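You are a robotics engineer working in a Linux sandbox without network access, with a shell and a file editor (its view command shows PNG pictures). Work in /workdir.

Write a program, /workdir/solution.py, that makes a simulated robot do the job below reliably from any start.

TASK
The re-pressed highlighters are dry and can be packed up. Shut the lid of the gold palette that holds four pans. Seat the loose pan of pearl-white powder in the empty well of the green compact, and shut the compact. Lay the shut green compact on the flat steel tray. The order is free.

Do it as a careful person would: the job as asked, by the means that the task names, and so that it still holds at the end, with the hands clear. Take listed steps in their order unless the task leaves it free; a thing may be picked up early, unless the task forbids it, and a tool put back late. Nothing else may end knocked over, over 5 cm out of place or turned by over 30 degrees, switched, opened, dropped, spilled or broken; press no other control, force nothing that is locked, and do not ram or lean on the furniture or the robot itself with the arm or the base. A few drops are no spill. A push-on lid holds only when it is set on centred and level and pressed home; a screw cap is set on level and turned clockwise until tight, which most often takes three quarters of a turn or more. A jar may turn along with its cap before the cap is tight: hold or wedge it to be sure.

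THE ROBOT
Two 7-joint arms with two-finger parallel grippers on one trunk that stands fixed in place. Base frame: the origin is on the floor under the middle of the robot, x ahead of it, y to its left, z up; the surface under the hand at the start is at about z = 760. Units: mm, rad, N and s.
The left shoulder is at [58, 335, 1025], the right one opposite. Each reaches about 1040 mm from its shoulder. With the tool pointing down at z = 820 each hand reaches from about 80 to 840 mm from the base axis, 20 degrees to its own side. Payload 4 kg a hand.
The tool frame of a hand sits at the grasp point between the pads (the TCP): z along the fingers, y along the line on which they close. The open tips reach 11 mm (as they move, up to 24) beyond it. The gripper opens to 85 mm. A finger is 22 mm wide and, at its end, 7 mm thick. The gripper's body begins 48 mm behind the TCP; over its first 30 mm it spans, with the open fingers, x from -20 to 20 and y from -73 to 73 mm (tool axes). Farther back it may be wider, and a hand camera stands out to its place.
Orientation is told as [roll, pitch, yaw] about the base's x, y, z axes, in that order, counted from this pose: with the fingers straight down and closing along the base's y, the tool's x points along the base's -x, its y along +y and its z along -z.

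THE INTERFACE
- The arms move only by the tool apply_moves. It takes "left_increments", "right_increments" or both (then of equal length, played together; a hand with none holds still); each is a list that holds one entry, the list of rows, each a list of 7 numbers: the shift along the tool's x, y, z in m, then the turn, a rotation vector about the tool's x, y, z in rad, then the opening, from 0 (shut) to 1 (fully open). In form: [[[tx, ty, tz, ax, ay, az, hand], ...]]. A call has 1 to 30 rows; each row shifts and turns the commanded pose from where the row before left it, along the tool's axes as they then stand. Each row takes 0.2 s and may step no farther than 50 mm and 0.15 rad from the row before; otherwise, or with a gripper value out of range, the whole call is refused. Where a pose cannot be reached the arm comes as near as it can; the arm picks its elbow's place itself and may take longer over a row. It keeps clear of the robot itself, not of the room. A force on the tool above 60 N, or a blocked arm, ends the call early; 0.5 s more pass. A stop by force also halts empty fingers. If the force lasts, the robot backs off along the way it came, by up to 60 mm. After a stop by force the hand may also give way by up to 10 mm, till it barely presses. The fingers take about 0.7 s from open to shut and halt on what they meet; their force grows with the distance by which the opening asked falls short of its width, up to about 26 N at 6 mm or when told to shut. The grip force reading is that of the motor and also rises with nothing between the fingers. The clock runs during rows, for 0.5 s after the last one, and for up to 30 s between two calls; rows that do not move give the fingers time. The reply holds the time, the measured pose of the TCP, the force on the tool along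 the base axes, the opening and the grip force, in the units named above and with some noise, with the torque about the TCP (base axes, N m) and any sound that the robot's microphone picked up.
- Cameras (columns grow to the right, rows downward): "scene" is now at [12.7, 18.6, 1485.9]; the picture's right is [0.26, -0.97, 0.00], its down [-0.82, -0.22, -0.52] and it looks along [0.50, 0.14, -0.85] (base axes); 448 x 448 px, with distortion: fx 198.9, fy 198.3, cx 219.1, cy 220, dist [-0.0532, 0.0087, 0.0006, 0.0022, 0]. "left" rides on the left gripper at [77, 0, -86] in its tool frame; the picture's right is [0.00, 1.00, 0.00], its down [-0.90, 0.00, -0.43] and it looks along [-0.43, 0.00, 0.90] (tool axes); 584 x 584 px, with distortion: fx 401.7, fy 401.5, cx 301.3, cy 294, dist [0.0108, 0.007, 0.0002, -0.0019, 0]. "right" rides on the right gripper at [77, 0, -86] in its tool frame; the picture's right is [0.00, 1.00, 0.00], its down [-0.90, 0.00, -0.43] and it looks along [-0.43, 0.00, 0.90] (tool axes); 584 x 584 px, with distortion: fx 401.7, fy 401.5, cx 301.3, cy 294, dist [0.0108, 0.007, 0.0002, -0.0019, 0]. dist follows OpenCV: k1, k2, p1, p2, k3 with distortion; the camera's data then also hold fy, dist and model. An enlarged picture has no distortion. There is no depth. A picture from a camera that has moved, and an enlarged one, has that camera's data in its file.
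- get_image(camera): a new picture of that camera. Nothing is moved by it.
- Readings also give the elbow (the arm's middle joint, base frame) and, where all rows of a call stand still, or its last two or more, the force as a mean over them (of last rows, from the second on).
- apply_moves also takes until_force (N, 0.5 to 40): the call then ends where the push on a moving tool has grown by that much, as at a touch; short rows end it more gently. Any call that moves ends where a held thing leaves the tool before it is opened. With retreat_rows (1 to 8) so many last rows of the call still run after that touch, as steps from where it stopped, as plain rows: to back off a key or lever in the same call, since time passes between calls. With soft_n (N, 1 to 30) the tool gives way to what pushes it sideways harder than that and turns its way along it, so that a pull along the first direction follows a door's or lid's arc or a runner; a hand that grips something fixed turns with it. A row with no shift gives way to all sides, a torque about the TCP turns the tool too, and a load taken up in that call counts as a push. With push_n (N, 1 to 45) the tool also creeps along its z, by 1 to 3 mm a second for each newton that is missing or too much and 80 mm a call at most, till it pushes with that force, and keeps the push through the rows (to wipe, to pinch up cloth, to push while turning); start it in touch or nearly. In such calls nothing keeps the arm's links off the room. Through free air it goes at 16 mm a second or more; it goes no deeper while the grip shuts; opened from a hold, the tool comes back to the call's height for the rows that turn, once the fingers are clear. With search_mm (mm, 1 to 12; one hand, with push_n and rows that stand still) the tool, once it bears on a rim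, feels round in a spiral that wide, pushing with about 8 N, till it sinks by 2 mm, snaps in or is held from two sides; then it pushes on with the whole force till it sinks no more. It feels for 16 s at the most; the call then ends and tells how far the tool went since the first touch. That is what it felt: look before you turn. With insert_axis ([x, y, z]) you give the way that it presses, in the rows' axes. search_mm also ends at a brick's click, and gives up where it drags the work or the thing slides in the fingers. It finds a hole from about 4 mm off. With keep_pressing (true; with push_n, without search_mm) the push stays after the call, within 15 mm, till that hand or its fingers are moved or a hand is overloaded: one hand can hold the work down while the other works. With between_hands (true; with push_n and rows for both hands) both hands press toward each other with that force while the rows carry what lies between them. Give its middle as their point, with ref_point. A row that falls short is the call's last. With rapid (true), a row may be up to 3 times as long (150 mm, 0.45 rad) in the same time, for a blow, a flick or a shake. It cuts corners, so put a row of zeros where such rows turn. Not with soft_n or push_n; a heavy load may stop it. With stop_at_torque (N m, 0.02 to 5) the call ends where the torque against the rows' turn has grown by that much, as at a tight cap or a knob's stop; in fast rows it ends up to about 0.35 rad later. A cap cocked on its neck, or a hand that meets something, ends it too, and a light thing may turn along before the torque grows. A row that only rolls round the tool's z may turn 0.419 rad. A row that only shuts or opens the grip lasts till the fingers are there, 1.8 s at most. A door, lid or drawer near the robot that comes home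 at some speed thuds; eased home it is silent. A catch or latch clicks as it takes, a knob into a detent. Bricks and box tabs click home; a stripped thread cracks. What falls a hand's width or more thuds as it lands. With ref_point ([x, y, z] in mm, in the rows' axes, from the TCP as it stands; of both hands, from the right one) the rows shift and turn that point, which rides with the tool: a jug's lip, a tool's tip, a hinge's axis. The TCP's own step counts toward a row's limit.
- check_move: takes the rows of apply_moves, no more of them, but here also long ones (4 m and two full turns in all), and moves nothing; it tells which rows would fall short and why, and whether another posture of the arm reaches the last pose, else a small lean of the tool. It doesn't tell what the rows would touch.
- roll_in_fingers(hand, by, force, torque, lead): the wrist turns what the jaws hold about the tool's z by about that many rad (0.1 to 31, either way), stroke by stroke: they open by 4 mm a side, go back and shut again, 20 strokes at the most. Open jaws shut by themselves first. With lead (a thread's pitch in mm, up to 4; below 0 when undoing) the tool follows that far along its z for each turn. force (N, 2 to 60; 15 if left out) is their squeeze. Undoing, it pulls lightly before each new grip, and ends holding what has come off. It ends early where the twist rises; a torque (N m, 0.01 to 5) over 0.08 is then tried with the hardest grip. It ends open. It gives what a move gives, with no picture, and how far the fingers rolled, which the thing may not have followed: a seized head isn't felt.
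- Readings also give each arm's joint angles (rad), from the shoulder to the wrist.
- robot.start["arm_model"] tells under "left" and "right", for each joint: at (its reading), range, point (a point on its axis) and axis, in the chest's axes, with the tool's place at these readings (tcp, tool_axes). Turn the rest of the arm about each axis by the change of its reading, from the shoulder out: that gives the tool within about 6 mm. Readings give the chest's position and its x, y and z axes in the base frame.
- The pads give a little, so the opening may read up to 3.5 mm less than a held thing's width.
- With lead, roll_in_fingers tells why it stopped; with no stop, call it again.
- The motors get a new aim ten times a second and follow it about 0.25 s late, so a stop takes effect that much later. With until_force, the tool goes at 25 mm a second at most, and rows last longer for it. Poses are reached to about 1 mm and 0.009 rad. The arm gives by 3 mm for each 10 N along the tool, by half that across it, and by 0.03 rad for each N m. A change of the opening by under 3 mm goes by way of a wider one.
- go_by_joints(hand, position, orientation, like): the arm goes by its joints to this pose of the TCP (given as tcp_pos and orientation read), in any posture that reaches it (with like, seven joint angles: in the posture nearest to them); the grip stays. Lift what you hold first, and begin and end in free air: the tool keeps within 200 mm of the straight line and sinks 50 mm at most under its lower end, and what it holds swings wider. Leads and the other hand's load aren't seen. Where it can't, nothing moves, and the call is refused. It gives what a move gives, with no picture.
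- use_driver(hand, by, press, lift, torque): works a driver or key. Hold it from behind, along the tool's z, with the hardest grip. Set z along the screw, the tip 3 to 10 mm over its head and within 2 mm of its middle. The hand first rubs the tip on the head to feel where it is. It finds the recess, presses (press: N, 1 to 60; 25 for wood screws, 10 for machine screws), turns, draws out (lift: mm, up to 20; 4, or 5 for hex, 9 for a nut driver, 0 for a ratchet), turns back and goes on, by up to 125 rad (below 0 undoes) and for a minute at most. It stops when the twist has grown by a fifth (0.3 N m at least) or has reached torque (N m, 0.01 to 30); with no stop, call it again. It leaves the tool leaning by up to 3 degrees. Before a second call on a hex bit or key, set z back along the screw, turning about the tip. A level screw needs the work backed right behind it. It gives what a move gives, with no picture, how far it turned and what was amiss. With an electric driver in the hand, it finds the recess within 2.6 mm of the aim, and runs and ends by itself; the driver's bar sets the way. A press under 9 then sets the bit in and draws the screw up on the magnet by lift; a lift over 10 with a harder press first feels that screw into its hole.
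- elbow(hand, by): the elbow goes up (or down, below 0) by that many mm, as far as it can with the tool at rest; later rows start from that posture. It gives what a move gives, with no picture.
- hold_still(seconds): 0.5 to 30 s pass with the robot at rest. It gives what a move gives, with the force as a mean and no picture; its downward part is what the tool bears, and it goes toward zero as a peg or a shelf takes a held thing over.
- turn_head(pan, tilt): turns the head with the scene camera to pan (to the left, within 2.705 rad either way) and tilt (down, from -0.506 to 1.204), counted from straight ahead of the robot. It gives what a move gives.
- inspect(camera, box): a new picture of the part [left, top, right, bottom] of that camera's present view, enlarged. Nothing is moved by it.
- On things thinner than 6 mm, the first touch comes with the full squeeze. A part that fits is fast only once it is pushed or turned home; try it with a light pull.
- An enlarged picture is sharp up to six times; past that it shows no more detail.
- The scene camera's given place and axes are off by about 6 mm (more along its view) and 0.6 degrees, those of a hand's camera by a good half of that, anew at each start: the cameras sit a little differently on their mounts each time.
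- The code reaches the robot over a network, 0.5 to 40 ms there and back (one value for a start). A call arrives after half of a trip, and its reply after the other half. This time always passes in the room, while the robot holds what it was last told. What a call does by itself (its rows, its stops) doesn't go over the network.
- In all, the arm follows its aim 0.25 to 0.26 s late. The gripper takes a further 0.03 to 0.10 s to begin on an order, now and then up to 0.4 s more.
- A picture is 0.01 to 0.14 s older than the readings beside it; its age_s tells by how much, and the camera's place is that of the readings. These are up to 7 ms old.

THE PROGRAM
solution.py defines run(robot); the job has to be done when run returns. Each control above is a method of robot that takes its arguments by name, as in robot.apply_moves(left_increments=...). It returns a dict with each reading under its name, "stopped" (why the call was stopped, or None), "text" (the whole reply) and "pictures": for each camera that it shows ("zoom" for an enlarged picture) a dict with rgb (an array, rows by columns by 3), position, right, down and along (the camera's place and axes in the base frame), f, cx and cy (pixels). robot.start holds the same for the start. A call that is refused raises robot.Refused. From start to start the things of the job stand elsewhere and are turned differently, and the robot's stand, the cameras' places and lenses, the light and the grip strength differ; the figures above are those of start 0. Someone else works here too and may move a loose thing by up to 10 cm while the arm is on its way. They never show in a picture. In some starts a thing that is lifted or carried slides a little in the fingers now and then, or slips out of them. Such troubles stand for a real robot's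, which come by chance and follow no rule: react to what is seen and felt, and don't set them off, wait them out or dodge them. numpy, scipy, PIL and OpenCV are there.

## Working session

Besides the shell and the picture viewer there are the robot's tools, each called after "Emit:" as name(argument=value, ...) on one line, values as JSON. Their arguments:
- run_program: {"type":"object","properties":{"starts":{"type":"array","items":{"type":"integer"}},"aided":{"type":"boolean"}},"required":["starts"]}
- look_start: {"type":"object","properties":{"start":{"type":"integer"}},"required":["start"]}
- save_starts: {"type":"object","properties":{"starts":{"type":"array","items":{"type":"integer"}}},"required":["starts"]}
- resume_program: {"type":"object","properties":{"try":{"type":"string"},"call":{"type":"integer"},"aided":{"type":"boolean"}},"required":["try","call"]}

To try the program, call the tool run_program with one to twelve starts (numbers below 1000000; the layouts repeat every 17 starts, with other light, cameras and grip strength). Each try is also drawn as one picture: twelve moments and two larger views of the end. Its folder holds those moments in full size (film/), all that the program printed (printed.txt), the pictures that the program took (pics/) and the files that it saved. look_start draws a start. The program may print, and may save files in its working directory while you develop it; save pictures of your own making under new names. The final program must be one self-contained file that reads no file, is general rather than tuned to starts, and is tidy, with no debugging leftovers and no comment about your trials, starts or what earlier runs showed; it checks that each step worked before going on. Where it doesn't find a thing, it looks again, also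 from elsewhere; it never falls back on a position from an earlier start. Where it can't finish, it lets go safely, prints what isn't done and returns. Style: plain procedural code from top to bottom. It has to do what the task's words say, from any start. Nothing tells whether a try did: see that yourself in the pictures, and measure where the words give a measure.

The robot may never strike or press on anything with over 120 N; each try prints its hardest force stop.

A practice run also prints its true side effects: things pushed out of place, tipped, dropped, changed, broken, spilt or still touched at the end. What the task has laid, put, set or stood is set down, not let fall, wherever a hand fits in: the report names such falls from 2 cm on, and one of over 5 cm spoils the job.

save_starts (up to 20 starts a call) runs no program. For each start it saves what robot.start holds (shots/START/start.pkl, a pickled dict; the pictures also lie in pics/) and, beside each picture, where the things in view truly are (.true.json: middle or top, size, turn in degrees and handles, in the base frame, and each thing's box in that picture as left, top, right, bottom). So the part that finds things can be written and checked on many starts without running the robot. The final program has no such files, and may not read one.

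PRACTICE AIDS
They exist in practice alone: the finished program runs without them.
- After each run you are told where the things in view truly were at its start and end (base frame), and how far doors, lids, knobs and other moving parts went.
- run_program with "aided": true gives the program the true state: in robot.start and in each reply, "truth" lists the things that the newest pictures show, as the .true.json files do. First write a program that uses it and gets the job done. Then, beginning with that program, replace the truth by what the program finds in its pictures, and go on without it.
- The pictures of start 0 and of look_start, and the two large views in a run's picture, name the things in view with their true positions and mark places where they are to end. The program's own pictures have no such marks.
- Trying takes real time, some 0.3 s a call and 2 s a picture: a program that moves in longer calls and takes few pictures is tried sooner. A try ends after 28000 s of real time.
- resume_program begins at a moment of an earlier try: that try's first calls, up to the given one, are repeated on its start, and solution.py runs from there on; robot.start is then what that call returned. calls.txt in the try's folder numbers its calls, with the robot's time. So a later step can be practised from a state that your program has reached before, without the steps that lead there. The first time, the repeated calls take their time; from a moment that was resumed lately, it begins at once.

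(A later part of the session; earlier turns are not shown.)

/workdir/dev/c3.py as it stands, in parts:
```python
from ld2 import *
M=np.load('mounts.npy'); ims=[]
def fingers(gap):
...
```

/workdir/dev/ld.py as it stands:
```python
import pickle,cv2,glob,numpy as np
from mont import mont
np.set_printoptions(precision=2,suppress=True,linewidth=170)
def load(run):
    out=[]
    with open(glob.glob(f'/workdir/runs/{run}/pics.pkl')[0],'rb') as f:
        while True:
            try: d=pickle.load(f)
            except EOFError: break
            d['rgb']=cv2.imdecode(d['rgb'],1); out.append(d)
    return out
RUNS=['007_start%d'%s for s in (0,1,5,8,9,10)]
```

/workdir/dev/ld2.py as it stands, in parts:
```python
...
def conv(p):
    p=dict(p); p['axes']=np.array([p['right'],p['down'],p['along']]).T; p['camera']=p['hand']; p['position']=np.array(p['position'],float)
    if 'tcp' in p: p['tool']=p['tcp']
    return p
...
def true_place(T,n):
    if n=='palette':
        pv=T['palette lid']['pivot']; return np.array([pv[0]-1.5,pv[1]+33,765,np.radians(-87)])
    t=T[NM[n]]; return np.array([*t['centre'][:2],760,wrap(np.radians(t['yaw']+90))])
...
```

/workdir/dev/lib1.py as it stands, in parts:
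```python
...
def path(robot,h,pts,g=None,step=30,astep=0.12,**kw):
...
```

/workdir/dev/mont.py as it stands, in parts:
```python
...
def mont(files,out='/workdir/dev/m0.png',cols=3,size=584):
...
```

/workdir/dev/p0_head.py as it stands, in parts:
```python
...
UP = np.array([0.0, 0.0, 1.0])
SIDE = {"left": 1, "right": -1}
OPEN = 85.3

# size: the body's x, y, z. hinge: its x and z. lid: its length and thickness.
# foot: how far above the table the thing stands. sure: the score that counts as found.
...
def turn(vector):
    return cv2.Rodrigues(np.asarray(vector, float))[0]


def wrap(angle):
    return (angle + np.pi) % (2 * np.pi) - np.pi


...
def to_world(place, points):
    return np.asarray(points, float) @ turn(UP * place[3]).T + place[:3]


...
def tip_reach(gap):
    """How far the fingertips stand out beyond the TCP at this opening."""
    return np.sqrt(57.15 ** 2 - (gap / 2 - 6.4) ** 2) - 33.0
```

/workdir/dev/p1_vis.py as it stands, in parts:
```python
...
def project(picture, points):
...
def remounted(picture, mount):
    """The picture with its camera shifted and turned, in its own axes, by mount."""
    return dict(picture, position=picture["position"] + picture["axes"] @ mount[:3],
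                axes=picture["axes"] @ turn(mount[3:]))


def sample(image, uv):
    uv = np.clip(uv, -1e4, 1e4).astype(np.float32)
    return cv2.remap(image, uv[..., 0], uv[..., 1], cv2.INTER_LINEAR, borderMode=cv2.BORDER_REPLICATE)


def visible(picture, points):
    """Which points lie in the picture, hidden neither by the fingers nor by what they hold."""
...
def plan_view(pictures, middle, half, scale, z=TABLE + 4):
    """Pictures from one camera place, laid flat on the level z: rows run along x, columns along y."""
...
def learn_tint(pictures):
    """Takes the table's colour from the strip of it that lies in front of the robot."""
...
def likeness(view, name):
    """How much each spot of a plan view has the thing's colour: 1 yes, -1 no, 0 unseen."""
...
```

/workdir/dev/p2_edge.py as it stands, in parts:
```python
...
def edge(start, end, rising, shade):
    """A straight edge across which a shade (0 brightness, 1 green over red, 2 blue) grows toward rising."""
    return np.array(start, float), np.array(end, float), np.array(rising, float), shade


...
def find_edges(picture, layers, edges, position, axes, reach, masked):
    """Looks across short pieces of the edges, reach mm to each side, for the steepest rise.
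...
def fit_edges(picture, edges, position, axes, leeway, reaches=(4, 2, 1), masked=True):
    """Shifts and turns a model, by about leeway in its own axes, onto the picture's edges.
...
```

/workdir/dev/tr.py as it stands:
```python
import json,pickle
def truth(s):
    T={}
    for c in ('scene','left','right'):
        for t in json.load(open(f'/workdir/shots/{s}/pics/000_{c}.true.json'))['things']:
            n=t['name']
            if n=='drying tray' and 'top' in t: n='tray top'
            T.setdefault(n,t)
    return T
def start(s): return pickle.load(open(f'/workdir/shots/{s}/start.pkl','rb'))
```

View /workdir/dev/m0.png

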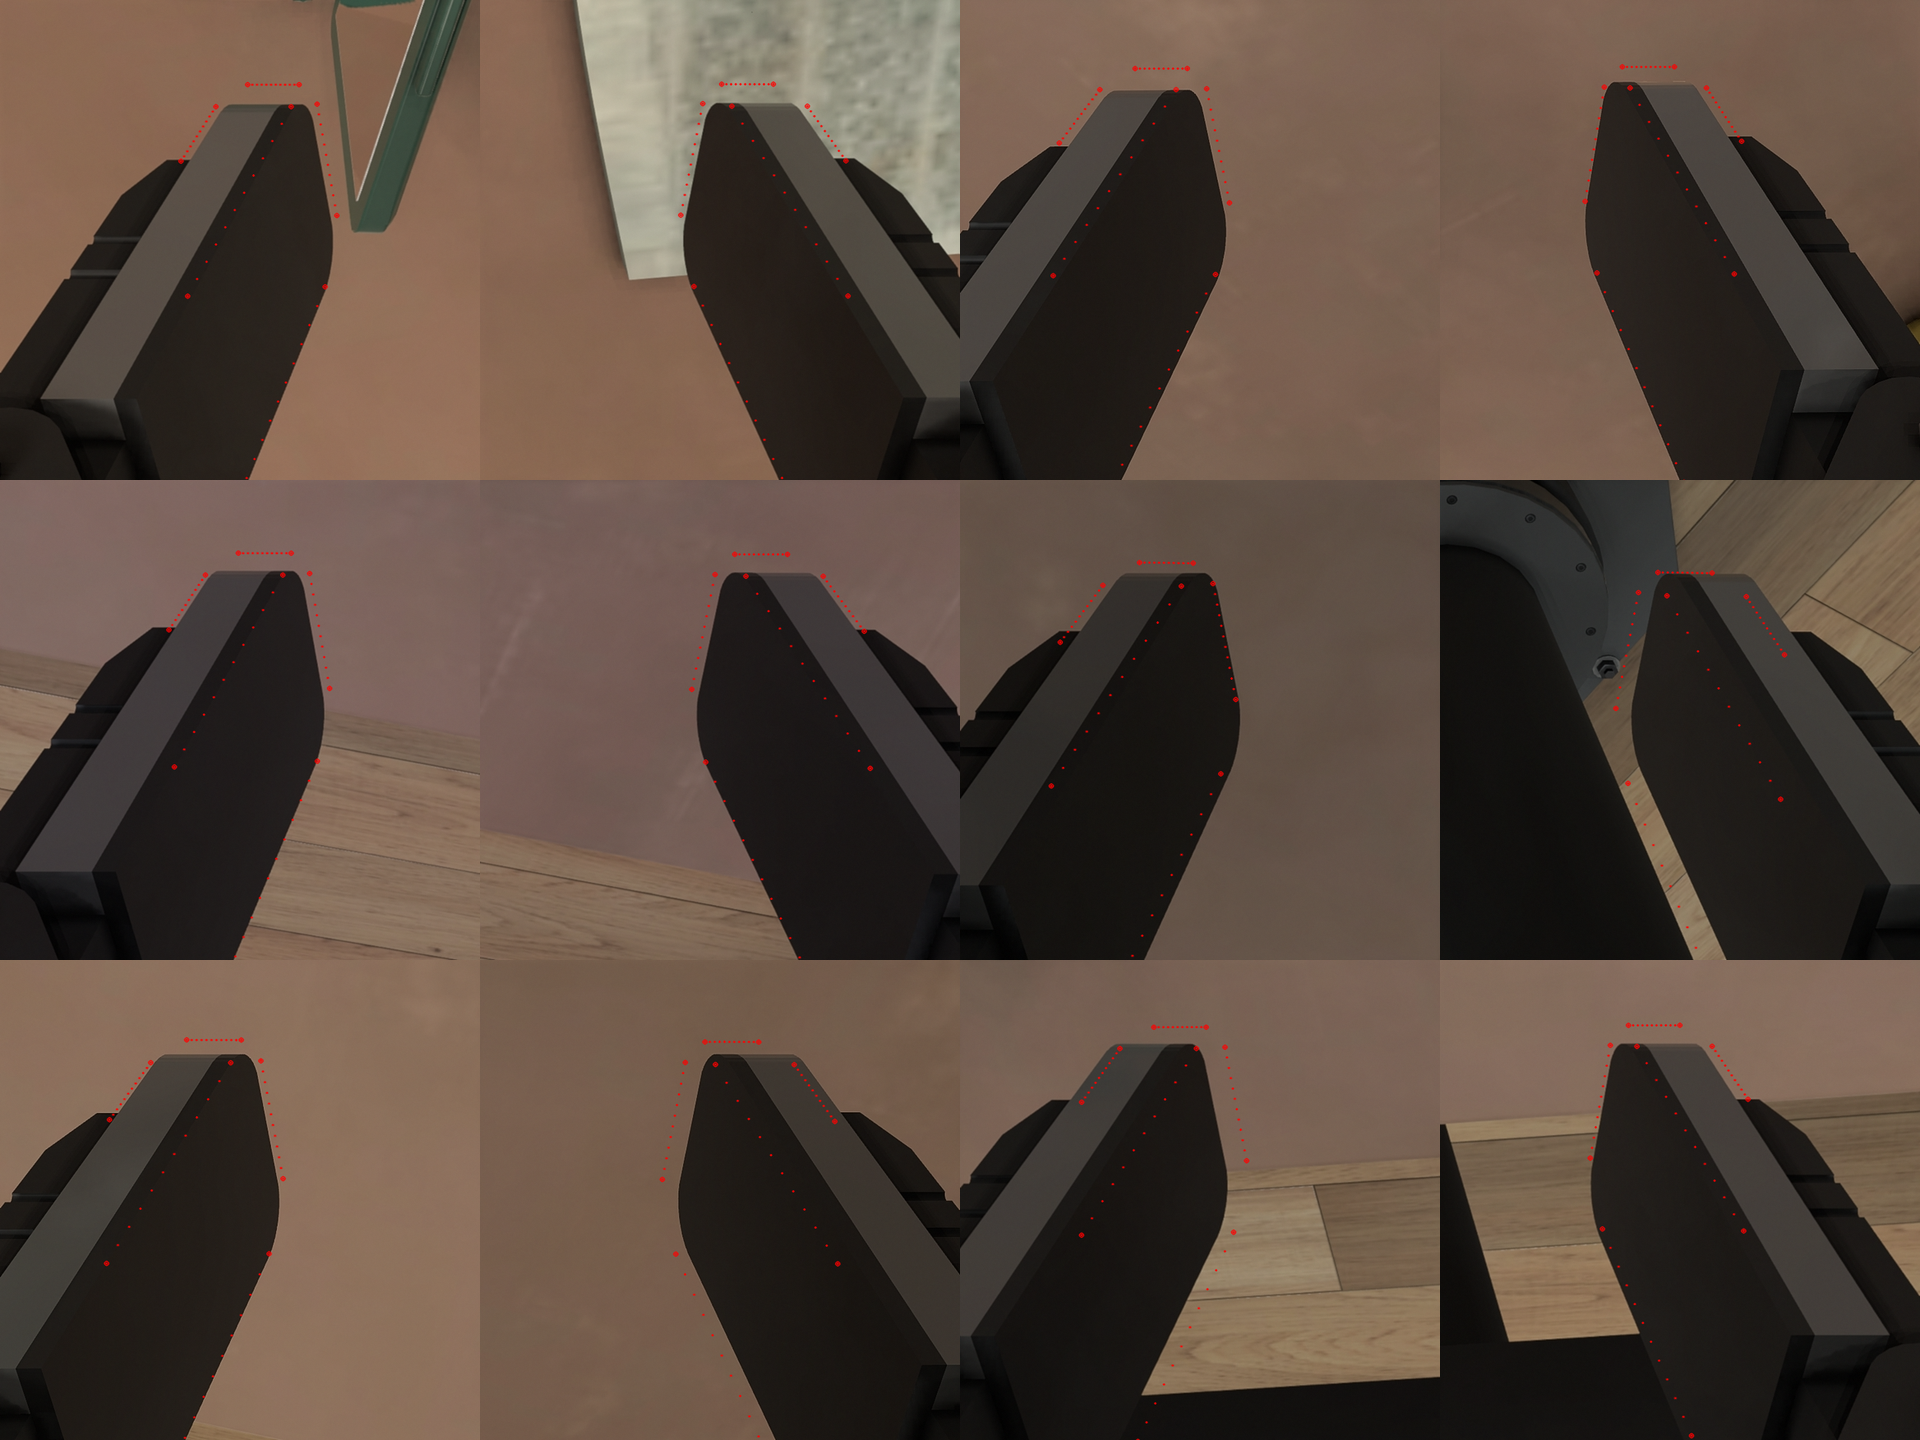

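```bash
cd /workdir/dev; cat > c4.py <<'E'
from ld2 import *
M=np.load('mounts.npy'); OBS=pickle.load(open('obs.pkl','rb')); FO=[]
def fingers(gap,s):
    y,z=gap/2,tip_reach(gap)
    return [edge((-11,s*y,z-7),(-11,s*y,z-26),(-1,0,0),0), edge((-5,s*y,z),(5,s*y,z),(0,0,1),0),
            edge((11,s*(y+1.3),z-7),(11,s*(y+1.3),z-34),(0,s,0),0),edge((10.5,s*(y+1),z-4),(10.5,s*(y+6),z-4),(0,0,1),0)]
for ri,r in enumerate(RUNS):
    for p in [conv(p) for p in load(r)]:
        if p['tag'] in('fingL','fingR'):
            s=-1 if p['tag']=='fingL' else 1
            E=fingers(p['gap'],s); pp=remounted(p,M[ri])
            pos,R,q=fit_edges(pp,E,*p['tool'],[2,2,2,.01,.01,.01],(2,1),False)
            rgb = cv2.GaussianBlur(p["rgb"].astype(np.float32), (0, 0), 1.2); layers=(np.log(rgb.mean(-1) + 6),)
            print(r,s,q,p['gap'])
            for ei,e in enumerate(E): FO.append((ri,s,ei,p,find_edges(pp,layers,[e],pos,R,0.7,False)))
def res(x,verbose=False):
    dims={'compact':x[0:2],'pan':x[2:4]}; zz={'compact':8,'pan':x[4]}; out=[]; F=x[77:]
    for ri,n,ei,p,f,tp,q in OBS:
        v=x[5+ri*12:17+ri*12]; m=v[:6]*[1,1,1,.01,.01,.01]; o=v[6:9] if n=='compact' else v[9:12]
        pl=tp+[o[0],o[1],0,o[2]*.01]; L=f[:,:3].copy(); L[:,2]=zz[n]
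        if ei<2: L[:,0]=np.sign(L[:,0])*dims[n][0]/2
        else: L[:,1]=np.sign(L[:,1])*dims[n][1]/2
        pp=remounted(p,m); W=to_world(pl,L)
        r=((project(pp,W)-f[:,3:5])*f[:,5:7]).sum(1)/(p['f']/np.linalg.norm(W[0]-p['position']))
        out.append(r/0.3)
    for ri,s,ei,p,f in FO:
        m=x[5+ri*12:11+ri*12]*[1,1,1,.01,.01,.01]; L=f[:,:3].copy()
        L+=[[F[0],s*F[4],0],[0,s*F[4],F[1]],[0,s*F[2],0],[0,0,F[3]]][ei]
        L[:,1]+=s*F[5]*(L[:,2]-11)*.01
        W=L@p['tool'][1].T+p['tool'][0]
        r=((project(remounted(p,m),W)-f[:,3:5])*f[:,5:7]).sum(1)/(p['f']/np.linalg.norm(W[0]-p['position']))
        out.append(r/0.05)
        if verbose: print(ri,s,ei,np.round(r,2))
    for ri in range(6):
        v=x[5+ri*12:17+ri*12]; out.append(v/np.array([4,4,4,.5,.5,.5,.3,.3,.5,.3,.3,.5])*1.5)
    out.append([(x[4]-3.8)*10]); out.append(F*[5,5,.3,.3,5,1])
    return np.concatenate(out)
x0=np.r_[30,51,26.5,47.5,3.8,np.zeros(78)]
s=least_squares(res,x0,loss='soft_l1'); x=s.x; res(x,True)
print(x[:5]); print(x[5:77].reshape(6,12)); print(x[77:])
np.save('mounts2.npy',x[5:77].reshape(6,12)[:,:6]*[1,1,1,.01,.01,.01])
E
python3 c4.py
```

```text
007_start0 -1 1.0 85.3
007_start0 1 1.0 85.3
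007_start1 -1 1.0 85.4
007_start1 1 1.0 85.4
007_start5 -1 1.0 85.2
007_start5 1 1.0 85.2
007_start8 -1 1.0 85.5
007_start8 1 1.0 85.5
007_start9 -1 1.0 84.9
007_start9 1 1.0 84.9
007_start10 -1 1.0 84.9
007_start10 1 0.9285714285714286 84.9
0 -1 0 [-0.   -0.   -0.   -0.01]
0 -1 1 [0.04 0.03]
0 -1 2 [ 0.02  0.02  0.01  0.01  0.   -0.  ]
0 -1 3 [ 0.01 -0.01]
0 1 0 [-0.06 -0.04 -0.02  0.  ]
0 1 1 [-0.04 -0.05]
0 1 2 [ 0.04  0.02 -0.   -0.03 -0.05 -0.08]
0 1 3 [ 0.01 -0.01]
1 -1 0 [-0.06 -0.07 -0.09 -0.12]
1 -1 1 [0.03 0.03]
1 -1 2 [-0.03 -0.03 -0.02 -0.01 -0.01  0.  ]
1 -1 3 [ 0.   -0.01]
1 1 0 [-0.09 -0.06 -0.03  0.  ]
1 1 1 [-0.29 -0.31]
1 1 2 [ 0.05  0.02 -0.01 -0.05 -0.08 -0.12]
1 1 3 [0.   0.01]
2 -1 0 [0.   0.   0.01 0.  ]
2 -1 1 [-0.01 -0.  ]
2 -1 2 [ 0.01  0.01  0.    0.   -0.   -0.  ]
2 -1 3 [ 0.01 -0.02]
2 1 0 [ 0.02  0.01  0.   -0.01]
2 1 1 [0.01 0.01]
2 1 2 [-0.01 -0.    0.    0.    0.01  0.02]
2 1 3 [ 0.01 -0.02]
3 -1 0 [ 0.02 -0.   -0.04]
3 -1 1 [0.03 0.05]
3 -1 2 [-0.06 -0.04 -0.01  0.03  0.06  0.1 ]
3 -1 3 [-0.01 -0.04]
3 1 0 [-0.   -0.01 -0.03]
3 1 1 [-0.02 -0.01]
3 1 2 [-0.07 -0.05 -0.03 -0.01  0.01  0.04]
3 1 3 [ 0.01 -0.04]
4 -1 0 [-0.02 -0.    0.01]
4 -1 1 [-0.09 -0.06]
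4 -1 2 [ 0.02  0.   -0.01 -0.03 -0.05 -0.06]
4 -1 3 [ 0.02 -0.  ]
4 1 0 [0.09 0.07 0.04]
4 1 1 [0.1 0.1]
4 1 2 [-0.04 -0.02  0.02  0.05  0.08  0.12]
4 1 3 [0.02 0.  ]
5 -1 0 [0.15 0.12 0.1  0.08]
5 -1 1 [0.12 0.11]
5 -1 2 [-0.01  0.    0.02  0.05  0.07  0.1 ]
5 -1 3 [0.03 0.  ]
5 1 0 [-0.    0.01  0.17  0.94]
5 1 1 [-0.08 -0.06]
5 1 2 [ 0.04  0.03  0.01 -0.01 -0.03 -0.05]
5 1 3 [ 0.03 -0.  ]
[30.81 51.73 27.34 48.39  4.46]
[[-2.19 -1.64 -2.21 -0.73 -0.22  0.12 -0.29 -0.58  0.25 -0.25 -0.71 -0.19]
 [ 4.91  0.92 -1.29 -0.22 -0.28  0.45 -0.09 -0.27 -0.28 -0.32 -0.43 -0.43]
 [-2.91  0.52  1.26 -0.35  0.01 -0.12 -0.01 -0.39 -0.04 -0.19 -0.4  -0.04]
 [ 0.17  2.65  3.63  0.51  0.45 -0.1   0.48 -0.67 -0.52  0.51 -0.6  -0.19]
 [-1.84  2.58  5.26  0.8   1.43 -0.28  0.03 -0.52 -0.47 -0.02 -0.58 -0.01]
 [ 3.53  1.58  1.01 -0.08  0.04  0.02 -0.31 -0.05 -0.15 -0.2  -0.03 -0.07]]
[ 0.13 -1.52  0.3  -0.14  0.04 -0.01]
```

```bash
cd /workdir/dev; sed -e 's/F\*\[5,5,.3,.3,5,1\]/F*[5,50,.3,.3,5,1]/' -e 's/F\*\[5,5,/F*[5,50,/' -e 's/res(x,True)/print(s.cost)/' -e 's/mounts2/mounts3/' c4.py > c5.py; python3 c5.py | tail -9;  sed -e 's/res(x,True)/print(s.cost)/' c4.py > c6.py; python3 c6.py | tail -9 | head -2; python3 - <<'E'
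import sys; sys.path.insert(0,'/workdir/dev')
from tr import *
T=truth(2)
for n in ('pearl highlighter pan','well of the compact','powder compact','compact lid'): print(T[n])
E
```

```text
305.80039303852857
[30.48 51.17 27.05 47.88  4.38]
[[-2.14 -2.07 -0.02 -0.9  -0.24  0.13 -0.32 -0.56  0.24 -0.25 -0.72 -0.18]
 [ 4.88  0.46  0.89 -0.39 -0.29  0.45 -0.1  -0.25 -0.29 -0.31 -0.43 -0.44]
 [-2.89  0.08  3.42 -0.51  0.01 -0.11 -0.01 -0.41 -0.04 -0.18 -0.38 -0.05]
 [ 0.18  2.21  5.76  0.36  0.44 -0.1   0.5  -0.64 -0.53  0.51 -0.6  -0.19]
 [-1.83  2.14  7.37  0.65  1.45 -0.28  0.07 -0.52 -0.48 -0.04 -0.58 -0.01]
 [ 3.46  1.14  3.16 -0.24  0.07  0.01 -0.3  -0.09 -0.15 -0.21 -0.03 -0.07]]
[-0.11 -0.   -0.17  0.92 -0.2  -0.09]
300.12145200901483
[30.81 51.73 27.34 48.39  4.46]
{'name': 'pearl highlighter pan', 'centre': [506.0, -409.0, 762.0], 'size': [49.0, 28.0, 4.0], 'yaw': -21.0, 'tilt': 0, 'foot_top_z': [760.0, 764.0], 'box': [309, 211, 318, 224]}
{'name': 'well of the compact', 'top': [568.0, -203.0, 763.0], 'size': [51.0, 30.0], 'yaw': 175.0}
{'name': 'powder compact', 'centre': [568.0, -203.0, 764.0], 'size': [72.0, 50.0, 8.0], 'yaw': 175.0, 'tilt': 0, 'foot_top_z': [760.0, 768.0], 'box': [249, 200, 264, 216]}
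{'name': 'compact lid', 'centre': [565.0, -242.0, 792.0], 'handles': [[564.0, -250.0, 818.0]], 'moves': 'turns', 'axis': [1.0, -0.08, 0.0], 'pivot': [566.0, -230.0, 768.0], 'now': 110.1, 'shut_open': [0.0, 110.0], 'box': [262, 192, 273, 214]}
```

```bash
cd /workdir/dev; cat > p2_edge.py <<'E'


# ---------------------------------------------------------------- measuring by edges

def edge(start, end, rising, mix=GREY):
    """A straight edge across which this mix of red, green and blue grows in the direction rising."""
    return np.array(start, float), np.array(end, float), np.array(rising, float), np.array(mix, float)


def rectangle(depth, width, z, mix, corner=3.0):
    """The four sides of a level rectangle that has more of this mix inside than outside."""
    x, y = depth / 2, width / 2
    return ([edge((s * x, corner - y, z), (s * x, y - corner, z), (-s, 0, 0), mix) for s in (-1, 1)]
            + [edge((corner - x, s * y, z), (x - corner, s * y, z), (0, -s, 0), mix) for s in (-1, 1)])


def find_edges(picture, rgb, edges, position, axes, reach):
    """Looks across short pieces of the edges, reach mm to each side, for the steepest rise.

    Gives one row for each piece in view: the model's point, the pixel found, the direction
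    of the search and the rise's strength.
    """
    rows = []
    for start, end, rising, mix in edges:
        pieces = max(2, int(np.linalg.norm(end - start) / 4))
        local = start + np.linspace(0, 1, pieces * 7).reshape(pieces, 7, 1) * (end - start)
        points = local @ axes.T + position
        uv = project(picture, points)
        along = (uv[-1, -1] - uv[0, 0]) / np.linalg.norm(uv[-1, -1] - uv[0, 0])
        across = np.array([-along[1], along[0]])
        across *= np.sign(across @ (project(picture, points[0, 0] + axes @ rising) - uv[0, 0]))
        span = int(reach * picture["f"] / np.linalg.norm(points[0, 0] - picture["position"])) + 4
        offsets = np.arange(-span, span + 1)
        for piece in np.flatnonzero(visible(picture, points).all(1)):
            profile = sample(rgb, uv[piece, :, None] + offsets[:, None] * across).mean(0)
            slope = np.gradient(profile @ mix)
            strength = slope / (profile.mean(1) + 6)
            k = 2 + np.argmax((strength * (1 - 0.4 * (offsets / span) ** 2))[2:-3])
            k += np.argmax(slope[k - 1:k + 3]) - 1
            bend = min(slope[k - 1] - 2 * slope[k] + slope[k + 1], -1e-9)
            exact = offsets[k] + np.clip(0.5 * (slope[k - 1] - slope[k + 1]) / bend, -1, 1)
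            rows.append(np.r_[local[piece, 3], uv[piece, 3] + exact * across, across, strength[k]])
    return np.array(rows).reshape(-1, 8)


def fit_edges(picture, edges, position, axes, leeway, reaches):
    """Shifts and turns a model, by about leeway in its own axes, onto the picture's edges.

    Gives its position, its axes and the share of the pieces in view that then lie on an edge.
    """
    rgb = cv2.GaussianBlur(picture["rgb"].astype(np.float32), (0, 0), 1.0)
    leeway, change = np.array(leeway, float), np.zeros(6)
    per_mm = picture["f"] / np.linalg.norm(position + axes @ edges[0][0] - picture["position"])

    def moved(change):
        return position + axes @ (change * leeway)[:3], axes @ turn((change * leeway)[3:])

    def misses(change, found):
        p, r = moved(change)
        return ((project(picture, found[:, :3] @ r.T + p) - found[:, 3:5]) * found[:, 5:7]).sum(1) / per_mm

    for reach in reaches:
        found = find_edges(picture, rgb, edges, *moved(change), reach)
        clear = found[found[:, 7] > 0.012]
        if len(clear) < 8:
            return position, axes, 0.0
        change = least_squares(lambda c: np.r_[misses(c, clear) / (0.15 * reach), c / 3], change, loss="cauchy").x
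    return (*moved(change), (abs(misses(change, clear)) < 0.45).sum() / len(found))


def calibrate(picture):
    """Finds the camera's true place on its mount from the outline of the open fingertips."""
    position, axes = picture["tool"]
    y, z = picture["gap"] / 2, tip_reach(picture["gap"])
    outline, seams = [], []
    for s in (-1, 1):
        outline += [edge((-11, s * y, z - 7), (-11, s * y, z - 28), (-1, 0, 0)),
                    edge((-6, s * y, z - 0.5), (6, s * y, z - 0.5), (0, 0, 1)),
                    edge((10.5, s * (y + 1), z - 3.5), (10.5, s * (y + 6), z - 3.5), (0, 0, 1))]
        seams.append(edge((11, s * (y + 1.4), z - 7), (11, s * (y + 1.4), z - 34), (0, s, 0)))
    plain = {key: value for key, value in picture.items() if key != "tool"}
    seen, turned, _ = fit_edges(plain, outline, position, axes, [4, 4, 4, 0.002, 0.002, 0.002], (10, 4, 2))
    seen, turned, share = fit_edges(plain, outline + seams, seen, turned, [4, 4, 4, 0.006, 0.006, 0.006], (2, 1, 1))
    back = axes @ turned.T
    shift = position + back @ (picture["position"] - seen) - picture["position"]
    mount = np.r_[shift, Rotation.from_matrix(back).as_rotvec()].reshape(2, 3) @ picture["axes"]
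    return mount.ravel(), share
E
python3 - <<'E'
s=open('/workdir/dev/p0_head.py').read()
s=s.replace('OPEN = 85.3\n','OPEN = 85.3\nGREY, DARK, GREEN, WHITE = (0.3, 0.4, 0.3), (-0.3, -0.4, -0.3), (-2, 2, 0), (0, 0, 1)\n')
open('/workdir/dev/p0_head.py','w').write(s)
E
cat > c7.py <<'E'
from ld2 import *
POW=rectangle(27,48,4,WHITE)
WELL=rectangle(30.6,51.6,8,DARK)
for ri,r in enumerate(RUNS):
    P=[conv(p) for p in load(r)]; T=P[-1]['truth']; print(r)
    for p in P:
        if p['tag'] in('park','pal high','tray','comp high','comp low','pan high'):
            m,q=calibrate(p); print('   ',p['tag'],p['camera'],m*[1,1,1,100,100,100],round(q,2))
            if p['tag']=='comp high': M=m; learn_tint([p])
    for p in P:
        if p['tag'] not in('compz','panz'): continue
        n='compact' if p['tag']=='compz' else 'pan'; p=remounted(p,M)
        tp=true_place(T,n); E=POW if n=='pan' else WELL
        pos,R,q=fit_edges(p,E,tp[:3],turn(UP*tp[3]),[5,5,5,.001,.001,.05],(4,2,1))
        pos2,R,q=fit_edges(p,E,tp[:3],turn(UP*tp[3]),[5,5,.01,.001,.001,.05],(4,2,1))
        print('       ',n,round(q,2),np.round(pos-tp[:3],1),np.round(pos2-tp[:3],1),np.degrees(wrap(np.arctan2(R[1,0],R[0,0])-tp[3])).round(2))
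E
python3 c7.py
```

```text
007_start0
    park left [ 0.47  0.12 -1.57 -0.01 -0.57  0.56] 1.0
    park right [-2.85 -0.99 -0.73 -0.33  0.08 -0.06] 1.0
    pal high left [ 0.55 -0.6  -1.59  0.15 -0.68  0.36] 1.0
    tray left [ 0.3  -0.42 -1.95 -0.11 -0.79  0.47] 1.0
    tray left [ 0.65 -0.5  -1.72  0.02 -0.72  0.43] 1.0
    comp high right [-1.57 -0.96 -0.7  -0.47 -0.11  0.16] 1.0
    comp low right [-1.81 -0.96 -1.14 -0.39 -0.16  0.26] 1.0
    pan high right [-2.35 -1.02 -1.1  -0.18  0.06 -0.01] 1.0
        compact 1.0 [ 1.1 -0.2 -1.5] [ 0.3  0.  -0. ] 0.18
        compact 1.0 [ 0.5 -0.3  1.8] [ 0.8 -1.3  0. ] 0.31
        compact 1.0 [ 0.3 -1.2  1.4] [-0.2 -1.6  0. ] 0.41
        pan 1.0 [ 0.6 -1.   0.6] [ 0.5 -1.3  0. ] -0.28
        pan 0.83 [-0.2 -1.4  1.5] [-0.9 -1.4  0. ] -0.14
        pan 0.8 [-1.3 -1.7  2.9] [-1.  -0.4  0. ] -0.33
007_start1
    park left [-1.01  0.71 -0.72  0.26 -0.2   0.14] 1.0
    park right [3.63 2.23 0.1  0.59 0.2  0.7 ] 1.0
    pal high left [-0.93 -0.24 -0.92  0.26  0.09  0.07] 1.0
    tray left [-1.16  0.52 -1.04  0.3  -0.07  0.08] 1.0
    tray left [-1.03  0.19 -0.63  0.29 -0.06  0.1 ] 1.0
    comp high right [3.93 2.02 0.06 0.41 0.21 0.82] 1.0
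    comp low right [ 4.16  1.73 -0.06  0.37  0.12  0.79] 1.0
    pan high right [3.72 2.13 0.01 0.48 0.27 0.71] 1.0
        compact 1.0 [-0.2  0.3  1.8] [ 0.1 -0.5  0. ] -0.26
        compact 0.85 [0.6 0.3 1.8] [-0.1 -0.2  0. ] -0.47
        compact 1.0 [-0.  -0.5  0.8] [-0.4 -0.4  0. ] -0.2
        pan 1.0 [-0.1 -0.3  0.6] [-0.3 -0.4  0. ] -0.54
        pan 1.0 [-0.  -0.8  1.4] [-0.5 -0.4  0. ] -0.51
        pan 0.93 [-0.6 -0.5  0.6] [-0.5 -0.3  0. ] -0.62
007_start5
    park left [-1.15  0.7   0.82  0.65  0.07 -0.99] 1.0
    park right [-2.75  0.68  2.46 -0.18  0.05 -0.23] 1.0
    pal high left [-0.76 -0.28  0.48  0.39  0.13 -0.92] 1.0
    tray left [-1.57  0.07  0.88  0.48  0.46 -0.87] 1.0
    tray left [-0.7   0.17  0.49  0.61  0.14 -0.73] 1.0
    comp high right [-3.39  1.59  2.76 -0.24  0.17 -0.28] 0.94
    comp low right [-3.21  1.29  3.03 -0.22  0.11 -0.28] 1.0
    pan high right [-3.11  0.59  2.83 -0.4   0.1  -0.37] 0.91
        compact 1.0 [0.2 0.  1.3] [0.4 0.7 0. ] 0.09
        compact 1.0 [-0.   0.2  1.3] [-0.4  0.6  0. ] 0.29
        compact 1.0 [-0.8 -0.2  1.1] [-1.3 -0.2  0. ] -0.01
        pan 1.0 [-1.4 -0.4  0.1] [-1.4 -0.4  0. ] 0.13
        pan 1.0 [-0.2  0.2  1.2] [-0.3  0.7  0. ] 0.19
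        pan 1.0 [ 0.9 -0.   0.7] [1.1 0.1 0. ] -0.12
007_start8
    park left [ 0.2   2.58 -9.17  0.81  0.3   0.1 ] 1.0
    park right [-0.6   1.6   4.96 -0.09  0.37 -0.29] 1.0
    pal high left [-0.51  1.8  -9.05  0.48  0.38 -0.14] 1.0
    tray left [-0.19  2.36 -9.33  0.45  0.52 -0.13] 1.0
    tray left [-0.22  2.29 -9.22  0.6   0.32 -0.11] 1.0
    comp high right [-0.86  1.42  4.82  0.2   0.62 -0.4 ] 0.84
    comp low right [-0.6   1.8   4.65  0.34  0.53 -0.35] 0.97
    pan high right [ 0.48  1.95  5.09 -0.18  0.5  -0.04] 0.88
        compact 1.0 [0.5 0.6 1.2] [ 0.1 -0.   0. ] -0.22
        compact 1.0 [1.5 0.4 0.9] [1.  0.3 0. ] -0.09
        compact 1.0 [ 1.5 -1.2  1.5] [ 1.1 -0.7  0. ] 0.01
        pan 1.0 [ 1.3 -0.6  0.2] [ 1.3 -0.5  0. ] 0.02
        pan 1.0 [0.9 0.7 1.4] [0.4 0.4 0. ] -0.08
        pan 1.0 [-0.2 -0.5  0.6] [-0.1 -0.7  0. ] -0.09
007_start9
    park left [-1.6   2.42 -1.92  0.08  0.3  -0.03] 1.0
    park right [-1.31  1.98  6.31  0.71  1.05 -0.28] 1.0
    pal high left [-2.14  1.39 -2.02 -0.21  0.5  -0.15] 1.0
    tray left [-2.41  1.91 -2.01 -0.21  0.52 -0.06] 1.0
    tray left [-2.35  1.7  -2.08 -0.03  0.51 -0.11] 1.0
    comp high right [-1.21  2.67  6.46  0.68  0.91 -0.11] 1.0
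    comp low right [-1.3   2.46  6.21  0.68  0.93 -0.14] 1.0
    pan high right [-1.14  2.3   6.5   0.63  0.93 -0.24] 1.0
        compact 1.0 [-0.9 -0.3 -0.9] [-0.5 -0.2 -0. ] -0.41
        compact 0.79 [-0.   0.5  3.1] [-0.3 -0.8  0. ] -0.25
        compact 1.0 [ 0.3 -1.8 -1.4] [-0.1 -1.3  0. ] -0.41
        pan 1.0 [-0.9 -0.5 -0. ] [-0.9 -0.5 -0. ] -0.18
        pan 1.0 [ 0.4 -0.1  0.6] [0.3 0.1 0. ] -0.15
        pan 1.0 [ 0.7 -0.6 -0.2] [ 0.7 -0.7 -0. ] -0.2
007_start10
    park left [0.62 1.56 1.04 0.27 0.54 0.01] 1.0
    park right [ 3.07  1.6   1.93 -0.22  0.23 -0.13] 1.0
    pal high left [ 0.65  0.83  0.98  0.01  0.44 -0.35] 1.0
    tray left [ 0.87  1.29  1.06  0.19  0.55 -0.18] 1.0
    tray left [ 0.39  1.41  1.45  0.18  0.51 -0.19] 0.88
    comp high right [ 2.56  1.44  1.82 -0.13  0.38 -0.16] 0.91
    comp low right [ 2.34  1.31  1.84 -0.04  0.66 -0.17] 1.0
    pan high right [ 2.8   1.36  1.5   0.08  0.44 -0.04] 0.91
        compact 1.0 [-0.1  0.2  1. ] [-0.4  0.5  0. ] 0.11
        compact 1.0 [-0.4  0.1 -0.1] [-0.3  0.1 -0. ] -0.24
        compact 1.0 [-0.8 -0.2 -0.7] [-0.7  0.1 -0. ] -0.08
        pan 1.0 [-0.5  0.4 -0. ] [-0.5  0.4 -0. ] 0.15
        pan 1.0 [-0.4 -0.2  0.3] [-0.4 -0.4  0. ] 0.14
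        pan 1.0 [-0.1 -0.4 -0.2] [-0.2 -0.4 -0. ] -0.0
```

```bash
cd /workdir/dev; cat > v1.py <<'E'
from ld2 import *
ims=[]
for r in [RUNS[i] for i in (0,2,3)]:
    P=[conv(p) for p in load(r)]; T=P[-1]['truth']
    p=[p for p in P if p['tag']=='tray'][0]; learn_tint([p]); M,_=calibrate(p)
    for t in ('pal high','pal low'):
        p=remounted([p for p in P if p['tag']==t][0],M)
        v=plan_view([p],true_place(T,'palette'),150,1.0,772)
        l=likeness(v,'palette'); ims+=[p['rgb'],((l[::-1,::-1]+1)*127).astype(np.uint8)]
mont(ims,cols=4,size=480)
E
python3 v1.py
```

```text
(no output)
```

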